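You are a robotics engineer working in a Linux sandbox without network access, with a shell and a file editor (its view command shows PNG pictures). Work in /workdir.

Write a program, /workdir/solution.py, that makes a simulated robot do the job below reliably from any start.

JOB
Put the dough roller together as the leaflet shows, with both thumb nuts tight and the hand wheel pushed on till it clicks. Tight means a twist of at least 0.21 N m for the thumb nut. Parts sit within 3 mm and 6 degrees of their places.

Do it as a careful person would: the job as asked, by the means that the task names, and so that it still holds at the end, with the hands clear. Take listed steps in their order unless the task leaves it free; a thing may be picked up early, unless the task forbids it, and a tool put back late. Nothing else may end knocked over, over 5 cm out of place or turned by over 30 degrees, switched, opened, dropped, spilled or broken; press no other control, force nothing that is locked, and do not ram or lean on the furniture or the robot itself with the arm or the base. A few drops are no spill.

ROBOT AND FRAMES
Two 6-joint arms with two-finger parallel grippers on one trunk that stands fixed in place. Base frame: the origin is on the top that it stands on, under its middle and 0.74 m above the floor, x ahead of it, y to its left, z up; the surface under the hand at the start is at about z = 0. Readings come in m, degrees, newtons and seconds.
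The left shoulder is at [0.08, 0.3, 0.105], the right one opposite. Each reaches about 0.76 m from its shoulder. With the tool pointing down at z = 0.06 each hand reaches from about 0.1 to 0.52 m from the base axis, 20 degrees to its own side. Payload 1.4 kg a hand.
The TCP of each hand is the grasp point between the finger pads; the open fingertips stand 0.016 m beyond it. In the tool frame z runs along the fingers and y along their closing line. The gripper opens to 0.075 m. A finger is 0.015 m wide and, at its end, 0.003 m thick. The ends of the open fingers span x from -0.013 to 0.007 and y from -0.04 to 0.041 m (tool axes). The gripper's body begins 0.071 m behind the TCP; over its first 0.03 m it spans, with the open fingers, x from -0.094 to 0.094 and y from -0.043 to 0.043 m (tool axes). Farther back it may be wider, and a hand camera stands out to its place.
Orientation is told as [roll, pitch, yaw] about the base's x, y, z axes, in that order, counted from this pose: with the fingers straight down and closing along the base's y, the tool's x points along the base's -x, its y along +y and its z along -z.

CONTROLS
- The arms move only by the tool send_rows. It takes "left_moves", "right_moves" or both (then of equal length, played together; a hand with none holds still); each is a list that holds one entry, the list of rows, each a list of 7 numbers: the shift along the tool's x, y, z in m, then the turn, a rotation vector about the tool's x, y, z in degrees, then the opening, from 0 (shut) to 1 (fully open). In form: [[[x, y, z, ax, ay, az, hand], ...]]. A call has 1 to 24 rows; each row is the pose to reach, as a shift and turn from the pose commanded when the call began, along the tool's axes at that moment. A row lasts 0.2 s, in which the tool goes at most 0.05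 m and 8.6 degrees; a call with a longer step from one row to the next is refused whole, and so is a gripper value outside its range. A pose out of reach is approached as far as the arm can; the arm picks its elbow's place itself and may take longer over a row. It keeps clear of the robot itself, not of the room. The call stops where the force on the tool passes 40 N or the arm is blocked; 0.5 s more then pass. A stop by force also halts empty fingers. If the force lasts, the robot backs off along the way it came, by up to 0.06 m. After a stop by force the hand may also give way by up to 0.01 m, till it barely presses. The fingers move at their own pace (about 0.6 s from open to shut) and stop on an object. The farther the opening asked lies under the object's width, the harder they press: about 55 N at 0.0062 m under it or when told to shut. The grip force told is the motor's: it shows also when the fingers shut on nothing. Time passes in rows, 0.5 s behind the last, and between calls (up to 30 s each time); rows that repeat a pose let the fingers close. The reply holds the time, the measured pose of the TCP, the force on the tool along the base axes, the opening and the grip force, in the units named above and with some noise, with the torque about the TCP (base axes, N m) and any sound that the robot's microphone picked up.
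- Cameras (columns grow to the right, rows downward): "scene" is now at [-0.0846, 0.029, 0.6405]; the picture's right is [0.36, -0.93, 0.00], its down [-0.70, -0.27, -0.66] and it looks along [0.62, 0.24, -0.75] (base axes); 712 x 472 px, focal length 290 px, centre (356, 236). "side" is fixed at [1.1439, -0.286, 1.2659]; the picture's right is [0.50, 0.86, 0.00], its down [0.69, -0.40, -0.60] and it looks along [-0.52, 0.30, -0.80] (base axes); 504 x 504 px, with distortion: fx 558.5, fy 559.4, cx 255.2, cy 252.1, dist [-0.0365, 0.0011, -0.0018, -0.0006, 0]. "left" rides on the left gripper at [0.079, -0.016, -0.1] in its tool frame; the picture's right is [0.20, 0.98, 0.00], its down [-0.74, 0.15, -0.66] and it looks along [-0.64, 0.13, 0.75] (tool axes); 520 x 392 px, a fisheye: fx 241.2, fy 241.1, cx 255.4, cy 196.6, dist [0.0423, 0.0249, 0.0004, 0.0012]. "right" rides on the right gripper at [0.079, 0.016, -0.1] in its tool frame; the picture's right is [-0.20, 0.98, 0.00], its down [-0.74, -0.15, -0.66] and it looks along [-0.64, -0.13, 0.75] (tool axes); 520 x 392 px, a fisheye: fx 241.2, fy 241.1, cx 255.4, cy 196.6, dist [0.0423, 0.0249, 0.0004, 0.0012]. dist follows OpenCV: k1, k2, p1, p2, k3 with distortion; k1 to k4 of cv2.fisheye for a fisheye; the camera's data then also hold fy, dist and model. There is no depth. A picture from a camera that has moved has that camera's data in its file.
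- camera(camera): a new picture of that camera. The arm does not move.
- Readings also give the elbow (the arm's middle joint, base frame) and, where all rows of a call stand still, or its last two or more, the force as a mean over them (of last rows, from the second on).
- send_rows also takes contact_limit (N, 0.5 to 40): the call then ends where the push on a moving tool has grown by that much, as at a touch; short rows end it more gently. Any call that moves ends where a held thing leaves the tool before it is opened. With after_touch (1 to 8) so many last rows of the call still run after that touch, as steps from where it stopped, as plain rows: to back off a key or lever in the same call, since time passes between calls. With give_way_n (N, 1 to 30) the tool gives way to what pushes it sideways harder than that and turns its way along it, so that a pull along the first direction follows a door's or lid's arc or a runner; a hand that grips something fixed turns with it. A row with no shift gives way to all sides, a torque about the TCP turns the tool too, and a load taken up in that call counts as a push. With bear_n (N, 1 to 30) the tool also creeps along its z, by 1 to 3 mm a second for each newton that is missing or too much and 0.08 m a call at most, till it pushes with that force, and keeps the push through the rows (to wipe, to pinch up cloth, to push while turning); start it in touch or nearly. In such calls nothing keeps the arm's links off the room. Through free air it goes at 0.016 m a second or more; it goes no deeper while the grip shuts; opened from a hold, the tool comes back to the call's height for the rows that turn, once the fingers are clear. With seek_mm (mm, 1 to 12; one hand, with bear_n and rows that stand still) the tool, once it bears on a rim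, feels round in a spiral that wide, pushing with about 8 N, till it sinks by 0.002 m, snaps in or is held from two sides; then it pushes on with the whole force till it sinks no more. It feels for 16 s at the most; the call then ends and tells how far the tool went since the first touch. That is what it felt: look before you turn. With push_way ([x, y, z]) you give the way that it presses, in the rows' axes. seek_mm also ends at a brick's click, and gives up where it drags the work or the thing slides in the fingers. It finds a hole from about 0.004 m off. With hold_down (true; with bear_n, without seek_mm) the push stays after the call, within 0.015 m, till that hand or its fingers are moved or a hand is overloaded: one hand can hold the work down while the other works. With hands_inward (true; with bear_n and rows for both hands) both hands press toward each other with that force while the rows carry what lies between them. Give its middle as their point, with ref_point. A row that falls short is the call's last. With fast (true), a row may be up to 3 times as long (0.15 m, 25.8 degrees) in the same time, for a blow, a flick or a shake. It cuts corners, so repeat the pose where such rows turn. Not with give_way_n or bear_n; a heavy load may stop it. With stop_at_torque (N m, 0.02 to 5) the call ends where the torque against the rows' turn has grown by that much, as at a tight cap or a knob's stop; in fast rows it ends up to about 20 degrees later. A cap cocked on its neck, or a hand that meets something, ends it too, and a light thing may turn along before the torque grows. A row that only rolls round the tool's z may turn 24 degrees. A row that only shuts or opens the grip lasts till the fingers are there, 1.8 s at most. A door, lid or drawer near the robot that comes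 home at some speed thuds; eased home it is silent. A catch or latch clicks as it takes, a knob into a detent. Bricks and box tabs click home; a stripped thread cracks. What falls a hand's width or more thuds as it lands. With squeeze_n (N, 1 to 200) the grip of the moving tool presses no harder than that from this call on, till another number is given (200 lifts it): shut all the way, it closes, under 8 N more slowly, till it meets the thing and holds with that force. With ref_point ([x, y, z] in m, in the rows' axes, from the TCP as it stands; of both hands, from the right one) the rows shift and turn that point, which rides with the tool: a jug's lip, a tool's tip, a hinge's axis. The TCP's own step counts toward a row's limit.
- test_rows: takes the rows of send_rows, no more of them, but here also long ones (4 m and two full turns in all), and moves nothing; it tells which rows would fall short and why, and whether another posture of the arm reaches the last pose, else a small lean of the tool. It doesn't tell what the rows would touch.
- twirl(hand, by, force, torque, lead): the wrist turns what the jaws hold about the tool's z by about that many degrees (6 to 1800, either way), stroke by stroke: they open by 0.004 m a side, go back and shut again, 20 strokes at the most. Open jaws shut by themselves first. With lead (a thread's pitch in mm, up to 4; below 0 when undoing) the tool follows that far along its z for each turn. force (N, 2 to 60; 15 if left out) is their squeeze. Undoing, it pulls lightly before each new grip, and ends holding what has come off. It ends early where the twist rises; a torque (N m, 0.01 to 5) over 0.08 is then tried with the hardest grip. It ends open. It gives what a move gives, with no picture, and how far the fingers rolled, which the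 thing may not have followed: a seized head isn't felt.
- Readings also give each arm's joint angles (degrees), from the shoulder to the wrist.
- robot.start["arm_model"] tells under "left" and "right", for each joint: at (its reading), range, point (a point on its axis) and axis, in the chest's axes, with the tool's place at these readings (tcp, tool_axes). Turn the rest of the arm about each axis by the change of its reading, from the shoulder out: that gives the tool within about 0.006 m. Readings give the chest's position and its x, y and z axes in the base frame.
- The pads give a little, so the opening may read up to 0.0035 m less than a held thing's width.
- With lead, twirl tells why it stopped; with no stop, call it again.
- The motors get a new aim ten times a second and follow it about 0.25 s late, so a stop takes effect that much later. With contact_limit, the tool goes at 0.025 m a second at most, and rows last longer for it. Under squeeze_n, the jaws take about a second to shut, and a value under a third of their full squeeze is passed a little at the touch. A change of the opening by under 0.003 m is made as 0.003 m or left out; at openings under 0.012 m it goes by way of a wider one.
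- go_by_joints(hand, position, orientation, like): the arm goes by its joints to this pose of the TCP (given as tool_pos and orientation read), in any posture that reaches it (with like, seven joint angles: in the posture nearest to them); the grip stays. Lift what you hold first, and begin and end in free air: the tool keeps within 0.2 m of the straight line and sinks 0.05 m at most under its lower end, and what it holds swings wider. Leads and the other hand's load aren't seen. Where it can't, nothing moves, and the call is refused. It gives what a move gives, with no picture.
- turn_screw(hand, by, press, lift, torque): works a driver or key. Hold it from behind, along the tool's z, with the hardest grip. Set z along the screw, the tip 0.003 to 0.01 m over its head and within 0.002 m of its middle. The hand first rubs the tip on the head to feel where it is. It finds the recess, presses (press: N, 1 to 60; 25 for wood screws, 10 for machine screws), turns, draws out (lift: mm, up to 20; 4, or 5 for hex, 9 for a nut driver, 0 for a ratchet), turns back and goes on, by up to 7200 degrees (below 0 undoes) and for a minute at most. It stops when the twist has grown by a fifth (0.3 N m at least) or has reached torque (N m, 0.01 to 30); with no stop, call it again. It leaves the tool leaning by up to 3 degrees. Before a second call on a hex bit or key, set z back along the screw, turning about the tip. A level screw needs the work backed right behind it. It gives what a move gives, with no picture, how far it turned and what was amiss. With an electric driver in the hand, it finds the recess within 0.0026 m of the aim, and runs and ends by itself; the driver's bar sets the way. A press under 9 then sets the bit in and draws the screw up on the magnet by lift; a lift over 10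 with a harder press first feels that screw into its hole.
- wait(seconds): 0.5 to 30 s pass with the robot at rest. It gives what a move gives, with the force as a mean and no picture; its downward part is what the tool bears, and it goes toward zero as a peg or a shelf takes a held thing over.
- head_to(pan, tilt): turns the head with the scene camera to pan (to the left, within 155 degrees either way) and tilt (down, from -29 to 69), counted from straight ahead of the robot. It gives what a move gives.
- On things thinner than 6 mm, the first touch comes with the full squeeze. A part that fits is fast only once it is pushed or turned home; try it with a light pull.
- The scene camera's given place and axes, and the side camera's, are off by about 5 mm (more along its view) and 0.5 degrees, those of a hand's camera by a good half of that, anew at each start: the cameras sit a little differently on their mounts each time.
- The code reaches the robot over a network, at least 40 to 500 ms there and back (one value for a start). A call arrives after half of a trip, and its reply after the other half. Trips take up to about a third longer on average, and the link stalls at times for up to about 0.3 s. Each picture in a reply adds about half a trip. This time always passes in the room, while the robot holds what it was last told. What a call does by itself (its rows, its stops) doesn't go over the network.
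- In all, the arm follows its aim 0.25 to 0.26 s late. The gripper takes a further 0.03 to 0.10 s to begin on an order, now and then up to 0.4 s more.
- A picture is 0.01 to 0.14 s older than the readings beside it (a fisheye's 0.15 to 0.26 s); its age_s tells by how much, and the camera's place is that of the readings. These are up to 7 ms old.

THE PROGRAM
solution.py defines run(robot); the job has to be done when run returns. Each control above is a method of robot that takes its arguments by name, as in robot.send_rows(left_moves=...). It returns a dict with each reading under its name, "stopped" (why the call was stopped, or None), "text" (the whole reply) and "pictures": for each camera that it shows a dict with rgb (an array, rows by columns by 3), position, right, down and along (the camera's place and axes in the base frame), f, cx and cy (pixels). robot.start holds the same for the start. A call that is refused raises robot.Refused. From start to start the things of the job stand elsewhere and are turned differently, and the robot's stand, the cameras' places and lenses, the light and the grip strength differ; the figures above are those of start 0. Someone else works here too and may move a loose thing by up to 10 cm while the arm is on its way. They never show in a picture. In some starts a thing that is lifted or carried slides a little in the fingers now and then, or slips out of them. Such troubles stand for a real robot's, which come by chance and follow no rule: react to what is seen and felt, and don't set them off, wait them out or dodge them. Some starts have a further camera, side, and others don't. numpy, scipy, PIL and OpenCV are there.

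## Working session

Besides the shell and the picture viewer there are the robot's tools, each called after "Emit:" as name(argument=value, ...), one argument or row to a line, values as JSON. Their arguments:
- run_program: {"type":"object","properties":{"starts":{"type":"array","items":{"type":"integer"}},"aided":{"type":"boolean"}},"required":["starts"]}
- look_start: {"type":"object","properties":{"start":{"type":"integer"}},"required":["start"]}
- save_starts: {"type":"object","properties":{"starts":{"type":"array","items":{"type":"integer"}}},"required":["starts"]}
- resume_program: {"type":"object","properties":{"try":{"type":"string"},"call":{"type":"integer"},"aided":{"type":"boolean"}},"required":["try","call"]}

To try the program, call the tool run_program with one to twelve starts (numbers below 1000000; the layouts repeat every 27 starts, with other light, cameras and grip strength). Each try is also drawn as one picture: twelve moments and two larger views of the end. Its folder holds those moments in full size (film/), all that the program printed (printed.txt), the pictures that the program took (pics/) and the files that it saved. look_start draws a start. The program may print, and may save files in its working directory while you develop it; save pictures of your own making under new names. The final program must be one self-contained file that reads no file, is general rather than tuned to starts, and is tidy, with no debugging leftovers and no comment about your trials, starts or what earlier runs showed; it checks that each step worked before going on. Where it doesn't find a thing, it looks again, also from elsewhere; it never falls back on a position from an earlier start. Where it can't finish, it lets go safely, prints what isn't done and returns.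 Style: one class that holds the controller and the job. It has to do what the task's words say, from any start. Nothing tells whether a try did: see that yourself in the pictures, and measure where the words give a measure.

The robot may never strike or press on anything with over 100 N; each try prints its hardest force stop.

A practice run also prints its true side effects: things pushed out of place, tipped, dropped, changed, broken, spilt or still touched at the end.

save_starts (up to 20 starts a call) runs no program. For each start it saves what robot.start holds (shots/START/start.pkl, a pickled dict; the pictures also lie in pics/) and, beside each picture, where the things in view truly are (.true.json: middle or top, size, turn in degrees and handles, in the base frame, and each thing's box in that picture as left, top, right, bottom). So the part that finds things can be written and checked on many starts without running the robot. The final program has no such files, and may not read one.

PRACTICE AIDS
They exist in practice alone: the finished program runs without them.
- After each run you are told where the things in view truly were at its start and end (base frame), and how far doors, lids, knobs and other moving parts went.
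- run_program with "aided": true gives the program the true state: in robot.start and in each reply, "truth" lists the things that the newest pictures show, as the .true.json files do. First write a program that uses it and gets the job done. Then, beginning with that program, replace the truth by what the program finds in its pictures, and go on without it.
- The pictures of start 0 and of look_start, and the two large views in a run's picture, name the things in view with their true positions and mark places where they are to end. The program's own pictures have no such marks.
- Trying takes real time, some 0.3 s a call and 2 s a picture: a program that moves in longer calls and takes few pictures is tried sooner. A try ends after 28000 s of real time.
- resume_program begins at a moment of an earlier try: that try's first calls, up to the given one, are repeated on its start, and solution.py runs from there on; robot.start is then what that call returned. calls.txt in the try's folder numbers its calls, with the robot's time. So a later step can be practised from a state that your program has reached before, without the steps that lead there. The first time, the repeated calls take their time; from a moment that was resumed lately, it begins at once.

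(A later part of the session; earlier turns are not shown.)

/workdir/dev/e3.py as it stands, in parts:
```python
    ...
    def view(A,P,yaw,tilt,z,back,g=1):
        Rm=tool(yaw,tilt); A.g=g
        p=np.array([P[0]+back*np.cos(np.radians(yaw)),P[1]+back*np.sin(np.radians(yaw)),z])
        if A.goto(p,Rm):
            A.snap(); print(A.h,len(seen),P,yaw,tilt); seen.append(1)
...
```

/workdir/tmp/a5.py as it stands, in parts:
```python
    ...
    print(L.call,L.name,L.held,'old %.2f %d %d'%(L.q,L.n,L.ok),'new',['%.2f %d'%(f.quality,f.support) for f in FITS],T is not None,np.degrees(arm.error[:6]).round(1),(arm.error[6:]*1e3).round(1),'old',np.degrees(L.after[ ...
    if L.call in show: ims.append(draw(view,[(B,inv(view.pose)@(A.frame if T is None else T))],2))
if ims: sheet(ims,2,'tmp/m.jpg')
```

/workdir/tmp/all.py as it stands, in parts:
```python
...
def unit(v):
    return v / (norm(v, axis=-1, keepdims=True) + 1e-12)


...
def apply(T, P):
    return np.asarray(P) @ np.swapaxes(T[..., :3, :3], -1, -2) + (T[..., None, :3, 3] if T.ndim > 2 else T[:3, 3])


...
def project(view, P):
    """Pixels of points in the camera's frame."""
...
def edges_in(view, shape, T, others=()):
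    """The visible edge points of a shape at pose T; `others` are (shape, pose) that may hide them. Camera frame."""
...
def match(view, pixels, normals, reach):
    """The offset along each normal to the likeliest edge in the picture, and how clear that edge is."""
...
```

```bash
cd /workdir && python3 tmp/a5.py 027_start13 280 326; python3 tmp/a5.py 027_start15 680 735;python3 tmp/a5.py 027_start25 700 800
```

```text
289 left bridge old 0.87 575 1 new ['0.85 684'] True [-0.6  0.2  0.3  0.2  1.7 -0.6] [13.6  4.7] old [-0.6  0.2  0.3  0.3  1.7 -0.6] 0.05s
291 left bridge old 0.90 613 1 new ['0.90 691'] True [-0.6  0.2  0.2  0.3  1.8 -0.7] [13.6  4.8] old [-0.6  0.2  0.2  0.4  1.8 -0.7] 0.04s
295 left bridge old 0.87 589 1 new ['0.86 652'] True [-0.6  0.2  0.2  0.3  1.8 -0.8] [13.6  4.8] old [-0.6  0.3  0.2  0.4  1.8 -0.7] 0.04s
297 left bridge old 0.86 595 1 new ['0.86 661'] True [-0.6  0.3  0.2  0.3  1.8 -0.7] [13.6  4.9] old [-0.6  0.3  0.2  0.4  1.8 -0.7] 0.04s
302 left bridge old 0.88 612 1 new ['0.87 686'] True [-0.6  0.3  0.2  0.4  1.9 -0.8] [13.6  4.9] old [-0.6  0.3  0.2  0.4  1.8 -0.7] 0.03s
304 left bridge old 0.87 600 1 new ['0.84 679', '0.84 679'] True [-0.6  0.3  0.2  0.4  1.9 -0.7] [13.6  4.9] old [-0.6  0.3  0.2  0.4  1.8 -0.7] 0.10s
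309 left None old 0.85 697 1 new ['0.85 878'] True [-0.5  0.2  0.2  0.4  1.8 -0.7] [13.6  4.9] old [-0.5  0.2  0.2  0.4  1.8 -0.7] 0.04s
318 left nut old 0.37 63 0 new ['0.28 142', '0.65 373'] True [-0.7 -1.1  0.9  1.   2.  -0.3] [13.8  4.3] old [-0.4  0.8  0.4  0.6  1.9 -0.5] 0.11s
320 left nut old 0.36 55 0 new ['0.63 391', '0.62 389'] True [-0.6 -0.8  0.8  0.9  2.  -0.2] [13.8  4.3] old [-0.4  0.8  0.4  0.6  1.9 -0.5] 0.12s
322 left nut old 0.13 5 0 new ['0.59 376', '0.60 381'] True [-0.6 -0.7  0.8  1.   2.  -0.2] [13.7  4.2] old [-0.4  0.8  0.4  0.6  1.9 -0.5] 0.08s
324 left nut old 0.43 32 0 new ['0.60 423', '0.56 393'] True [-0.5 -0.6  0.7  0.9  2.  -0.2] [13.7  4.2] old [-0.4  0.8  0.4  0.6  1.9 -0.5] 0.11s
709 left plate old 0.48 27 0 new ['0.30 112', '0.48 206'] False [ 1.   1.6 -1.   2.3 -2.4  1.7] [16.2  0.9] old [ 1.   1.6 -1.   2.3 -2.4  1.7] 0.20s
713 left plate old 0.47 36 0 new ['0.32 127', '0.43 174'] False [ 1.   1.6 -1.   2.3 -2.4  1.7] [16.2  0.9] old [ 1.   1.6 -1.   2.3 -2.4  1.7] 0.15s
717 left plate old 0.19 2 0 new ['0.35 135', '0.27 112'] False [ 1.   1.6 -1.   2.3 -2.4  1.7] [16.2  0.9] old [ 1.   1.6 -1.   2.3 -2.4  1.7] 0.11s
721 left plate old 0.41 30 0 new ['0.33 135', '0.49 206'] False [ 1.   1.6 -1.   2.3 -2.4  1.7] [16.2  0.9] old [ 1.   1.6 -1.   2.3 -2.4  1.7] 0.09s
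725 left plate old 0.52 78 0 new ['0.29 111', '0.39 159'] False [ 1.   1.6 -1.   2.3 -2.4  1.7] [16.2  0.9] old [ 1.   1.6 -1.   2.3 -2.4  1.7] 0.09s
730 left None old 0.89 201 1 new ['0.45 342', '0.59 415'] True [ 1.4  0.9 -0.6  1.9 -2.9  1.5] [15.8  0.4] old [ 1.3  1.4 -0.9  2.2 -2.1  1.7] 0.15s
732 left None old 0.39 74 1 new ['0.45 278', '0.46 289'] False [ 1.4  0.9 -0.6  1.9 -2.9  1.5] [15.8  0.4] old [ 1.1  1.4 -0.8  2.4 -2.2  1.6] 0.11s
701 left plate old 0.88 80 1 new ['0.41 205', '0.60 325'] True [ 1.4  1.1 -1.2  2.8 -1.1  0.5] [14.5  3.6] old [ 0.1  1.1 -0.9  2.3 -1.4 -0.3] 0.14s
703 left plate old 0.59 75 1 new ['0.57 250', '0.47 236'] True [ 1.4  1.2 -1.4  3.  -1.   0.5] [14.9  3.7] old [ 0.3  1.2 -1.3  2.  -1.4 -0.1] 0.11s
707 left plate old 0.58 77 0 new ['0.55 199', '0.52 204'] False [ 1.4  1.2 -1.4  3.  -1.   0.5] [14.9  3.7] old [ 0.3  1.2 -1.3  2.  -1.4 -0.1] 0.07s
711 left plate old 0.55 36 0 new ['0.57 209', '0.49 188'] True [ 1.4  1.3 -1.6  3.2 -0.9  0.5] [15.2  3.8] old [ 0.3  1.2 -1.3  2.  -1.4 -0.1] 0.09s
715 left plate old 0.68 23 0 new ['0.50 177', '0.57 216'] True [ 1.1  1.3 -1.8  3.2 -1.   0.3] [15.5  3.8] old [ 0.3  1.2 -1.3  2.  -1.4 -0.1] 0.08s
718 left plate old 0.43 84 1 new ['0.47 187', '0.32 136'] False [ 1.1  1.3 -1.8  3.2 -1.   0.3] [15.5  3.8] old [ 0.4  1.3 -1.3  2.1 -1.5 -0.2] 0.08s
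723 left None old 0.57 27 0 new ['0.49 243', '0.37 248'] False [ 1.1  1.3 -1.8  3.2 -1.   0.3] [15.5  3.8] old [ 0.4  1.3 -1.3  2.1 -1.5 -0.2] 0.08s
748 left plate old 0.74 99 1 new ['0.29 187', '0.48 315'] False [ 1.1  1.3 -1.8  3.2 -1.   0.3] [15.5  3.8] old [ 1.   1.1 -0.9  2.1 -0.3  0.3] 0.10s
750 left plate old 0.73 81 1 new ['0.34 242', '0.55 260'] True [-0.2  2.1 -1.3  1.2 -1.6 -1.2] [15.6  3.5] old [ 1.   1.  -0.8  2.1 -0.3  0.2] 0.08s
752 left plate old 0.88 81 1 new ['0.56 305', '0.58 301'] True [-0.2  2.3 -1.5  1.4 -1.8 -1.2] [15.4  3.6] old [ 1.1  1.  -0.7  2.2 -0.2  0.2] 0.09s
756 left plate old 0.72 77 1 new ['0.51 250', '0.45 230'] False [-0.2  2.3 -1.5  1.4 -1.8 -1.2] [15.4  3.6] old [ 1.1  1.1 -0.6  2.3 -0.2  0.2] 0.08s
759 left plate old 0.78 79 1 new ['0.48 235', '0.48 269'] False [-0.2  2.3 -1.5  1.4 -1.8 -1.2] [15.4  3.6] old [ 1.   1.1 -0.6  2.4 -0.1  0.2] 0.09s
762 left plate old 0.70 79 1 new ['0.44 216', '0.45 240'] False [-0.2  2.3 -1.5  1.4 -1.8 -1.2] [15.4  3.6] old [ 1.   1.  -0.5  2.4 -0.2  0.2] 0.08s
767 left None old 0.81 157 1 new ['0.44 450', '0.52 572'] False [-0.2  2.3 -1.5  1.4 -1.8 -1.2] [15.4  3.6] old [ 0.8  0.8 -0.4  2.2 -0.2  0.1] 0.12s
779 right wheel old 0.57 305 1 new ['0.41 512', '0.55 696'] False [ 0.  -0.5  0.2 -2.8 -0.9 -2.2] [-3.3  3.6] old [ 0.1 -0.4  1.2 -3.8 -0.6 -2.2] 0.15s
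781 right wheel old 0.62 339 1 new ['0.43 516', '0.64 746'] True [-0.3 -0.3  0.2 -2.7 -0.4 -2.9] [-3.   3.8] old [-0.  -0.3  0.9 -3.6 -0.7 -2.3] 0.13s
785 right wheel old 0.64 354 1 new ['0.64 752', '0.61 729'] True [-0.3 -0.2  0.2 -2.7 -0.4 -2.9] [-2.9  3.7] old [ 0.  -0.4  1.  -3.7 -0.6 -2.6] 0.12s
789 right wheel old 0.65 358 1 new ['0.64 751', '0.65 763'] True [-0.2 -0.3  0.3 -2.8 -0.3 -3. ] [-2.7  3.7] old [ 0.  -0.4  1.1 -3.8 -0.5 -2.7] 0.12s
794 right wheel old 0.67 372 1 new ['0.64 705', '0.64 700'] True [-0.3 -0.3  0.3 -2.9 -0.4 -3.1] [-2.5  3.6] old [-0.  -0.5  1.1 -3.8 -0.5 -2.8] 0.11s
797 right wheel old 0.73 406 1 new ['0.64 719', '0.63 706'] True [-0.3 -0.3  0.4 -3.  -0.3 -3.2] [-2.3  3.6] old [-0.2 -0.6  1.1 -3.7 -0.4 -3. ] 0.12s
799 right wheel old 0.50 260 1 new ['0.64 762', '0.63 755'] True [-0.2 -0.3  0.4 -3.  -0.3 -3.2] [-2.3  3.6] old [-0.1 -0.5  1.1 -3.7 -0.4 -3.1] 0.12s
```

```bash
cd /workdir && cat >> dev/lib.py <<'E'
def marks(view,shape,T,others=(),sc=2,im=None):
    "edge points coloured by support: green on edge, red off, blue no edge"
    P,tangent,weight=edges_in(view,shape,T,others);Q=apply(T,P);px=project(view,Q);run=(project(view,Q+.01*tangent@T[:3,:3].T)-px)*100
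    off,clear=match(view,px,unit(run)[:,::-1]*[1,-1],2)
    im=cv2.resize(view.rgb,None,fx=sc,fy=sc,interpolation=cv2.INTER_CUBIC);im=(255*(im/255.)**.8).astype(np.uint8)
    for u,o,c in zip((px+.5)*sc-.5,off,clear): cv2.circle(im,(int(round(u[0])),int(round(u[1]))),1,(0,120,255) if c<.4 else (0,255,0) if abs(o)<.9 else (255,0,255),-1)
    return im[::-1,::-1].copy() if view.fisheye else im
E
sed -i 's/ims.append(draw(view,\[(B,inv(view.pose)@(A.frame if T is None else T))\],2))/ims.append(marks(view,B,max(FITS,key=lambda f:f.quality).pose,A.screens(arm,view,A.frame)))/' tmp/a5.py && python3 tmp/a5.py 027_start25 700 800 703 752 767 789 >/dev/null
```

```text
(no output)
```

View /workdir/tmp/m.jpg

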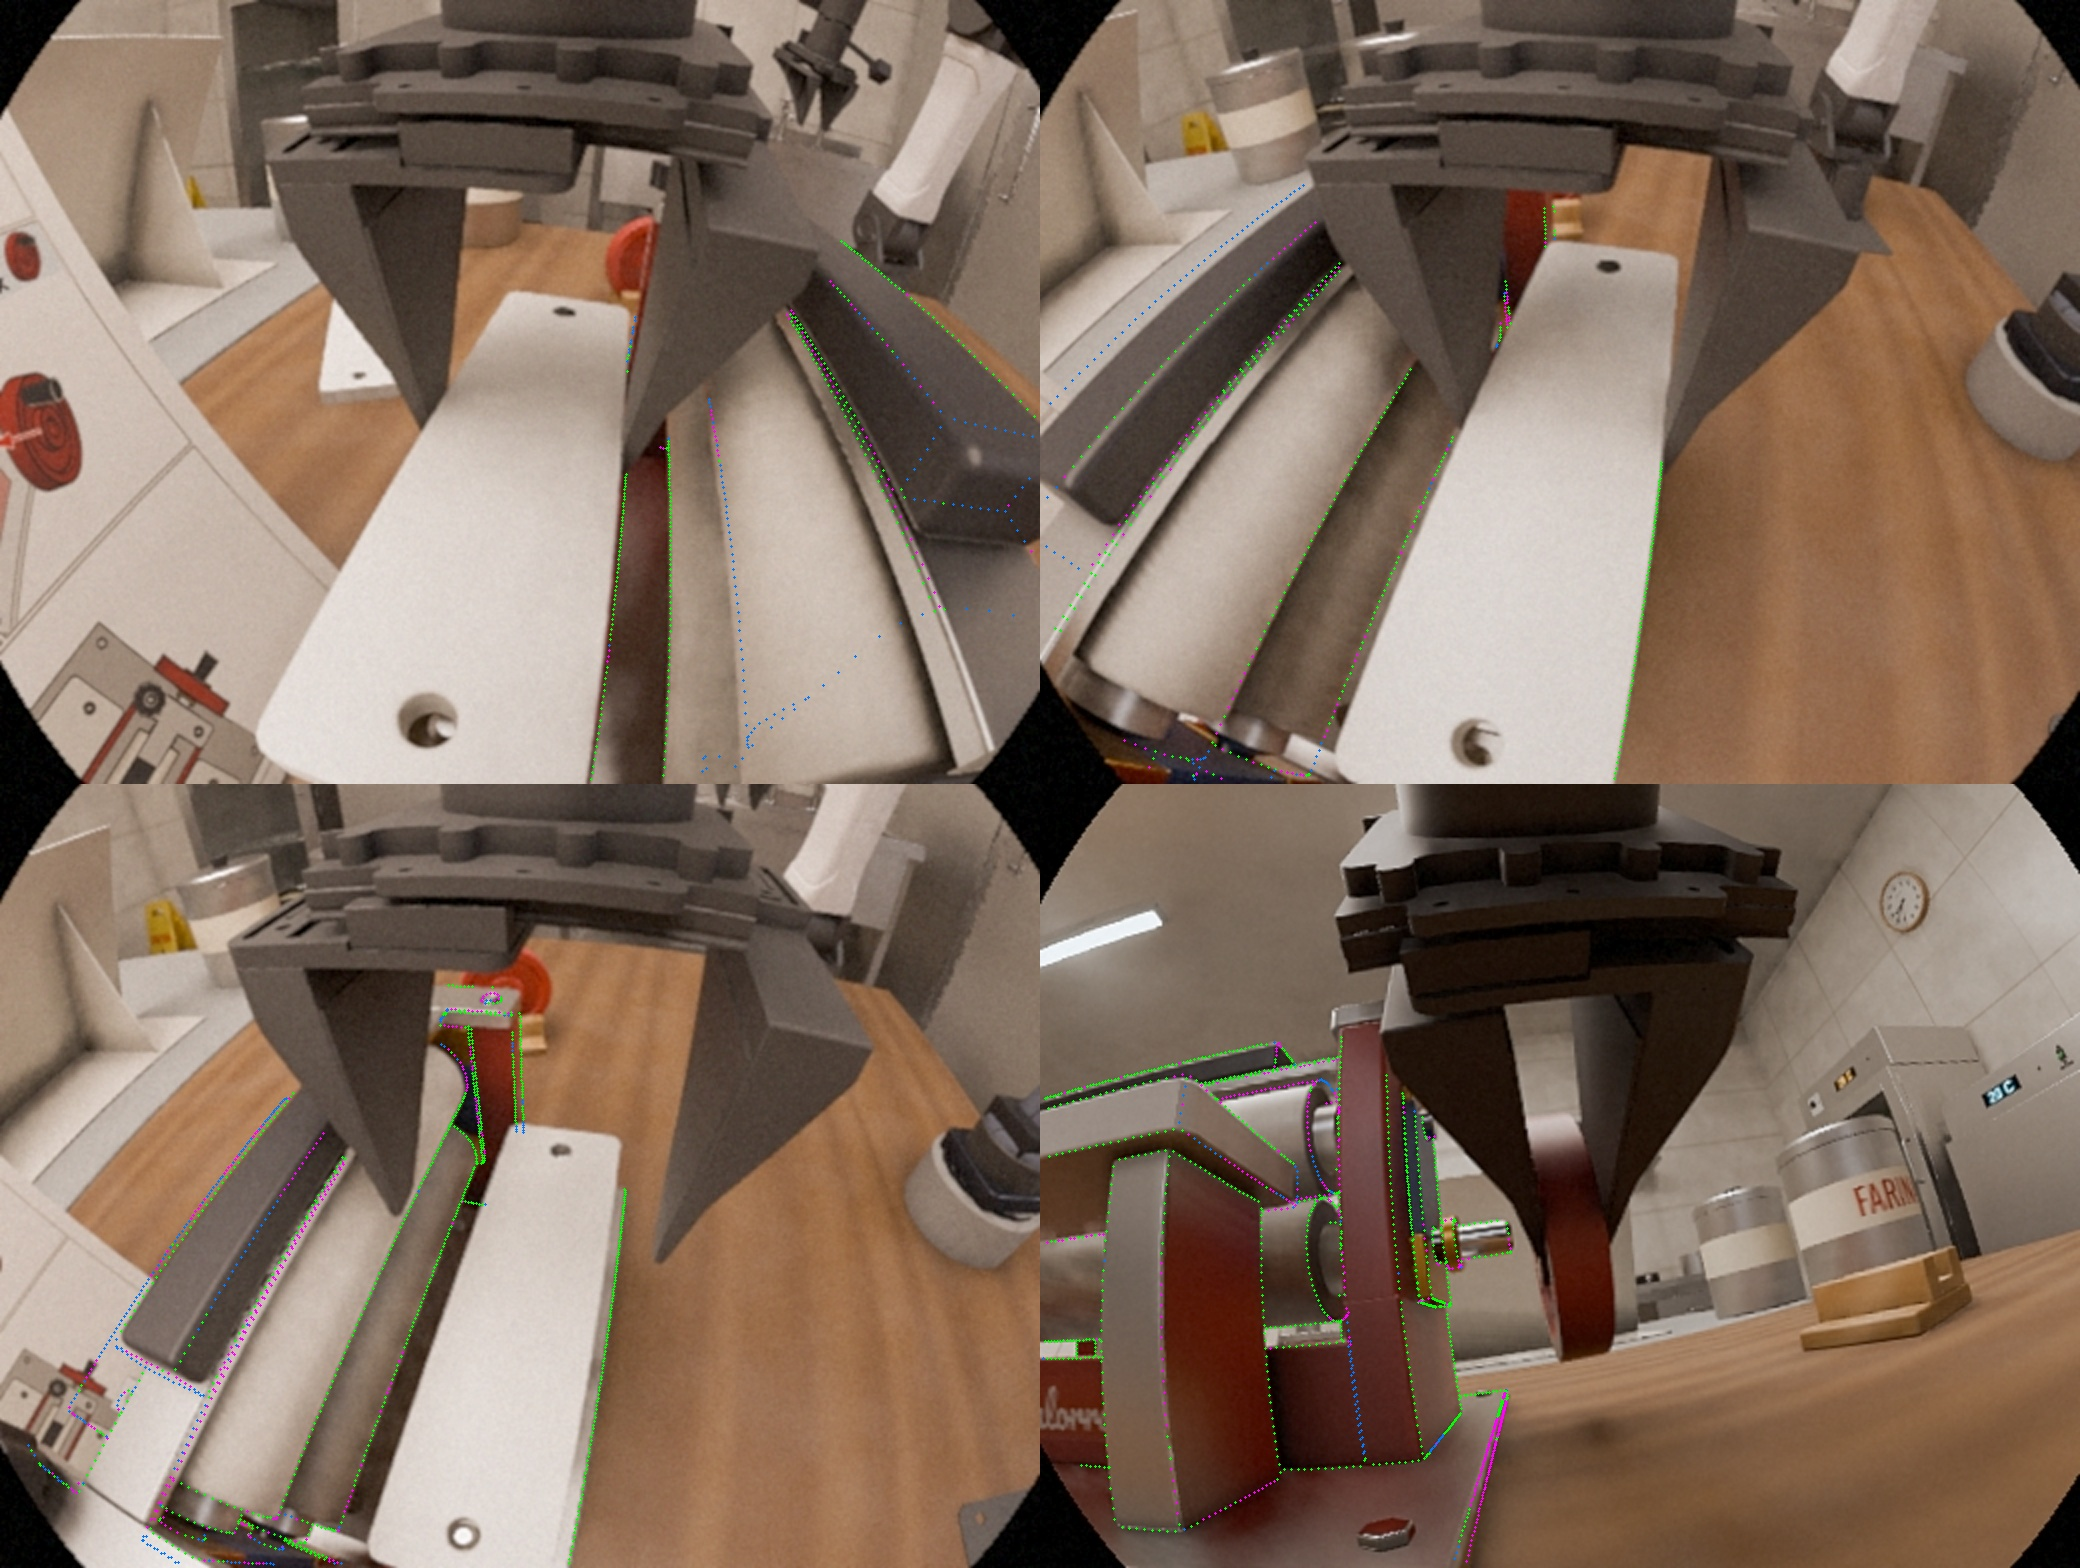

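```bash
cd /workdir && ls runs/027_start8 | grep -v "^o[0-9]\|^s[0-9]"; ls runs/027_start8/film | head -30; tail -5 runs/027_start8/printed.txt; sed -n 100,104p runs/027_start8/calls.txt | cut -c1-200; grep -n "def bundle" -A32 dev/vis.py | head -50
```

```text
calls.txt
data.pkl
film
film.png
log.txt
pics
printed.txt
solution.py
00_0s.png
01_42s.png
02_92s.png
03_204s.png
04_329s.png
05_507s.png
06_703s.png
07_872s.png
08_1032s.png
09_1255s.png
10_1553s.png
11_1834s.png
 459 tighten 0.51
 666 tighten 0.5
 823 TEXT send_rows heard: snap
100 225.2 s send_rows
101 225.3 s camera
102 230.3 s send_rows
103 230.5 s camera
104 232.7 s send_rows
179:def bundle(make,P0,free,obs,reaches=(3,3,2,2,1.5,1.5,1.5),psig=2.):
180-    "obs: list of [view,T,others]; refines parameters and poses together"
181-    P=dict(P0)
182-    for reach in reaches:
183-        sh=make(P,None);pert=[make({**P,n:P[n]+.01},sh) for n in free]
184-        blocks=[]
185-        for ob in obs:
186-            v,T,oth=ob[:3];e=v.edges(sh,T,oth);off,w=v.match(e,reach);w=w*e['w'];o=inv(T)[:3,3]
187-            g=jac(v.cam,ap(T,e['X']),e['n'])@T[:3,:3]
188-            Jp=np.stack([((s.points(o)[0][e['i']]-e['X'])*g).sum(1)/.01 for s in pert],1)
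189-            blocks.append((np.hstack([g,np.cross(e['X'],g)]),Jp,off,w))
190-        m=len(free);n=m+6*len(obs);d=np.zeros(n)
191-        for k in range(5):
192-            H=np.zeros((n,n));b=np.zeros(n);rs=[]
193-            for j,(J6,Jp,off,w) in enumerate(blocks):
194-                ix=np.r_[:m,m+6*j:m+6*j+6];J=np.hstack([Jp,J6]);r=off-J@d[ix]
195-                ww=w/(1+(r/max(.5,reach*.3))**2)**2;rs.append(r[w>.5])
196-                H[np.ix_(ix,ix)]+=(J.T*ww)@J;b[ix]+=J.T@(ww*off)
197-            pr=np.r_[np.full(m,1/psig**2),np.tile([1e4,1e4,1e4,1e2,1e2,1e2],len(obs))]
198-            d=np.linalg.solve(H+np.diag(pr),b)
199-        for k,nm in enumerate(free): P[nm]+=d[k]
200-        for j,ob in enumerate(obs): ob[1]=ob[1]@step6(d[m+6*j:][:6])
201-    sd=np.sqrt(np.diag(np.linalg.inv(H+np.diag(pr))))[:m]*.5
202-    print('med res',np.median(np.abs(np.concatenate(rs))).round(3),' '.join('%s=%.2f(%.2f)'%(nm,P[nm],s) for nm,s in zip(free,sd)))
203-    return P
```

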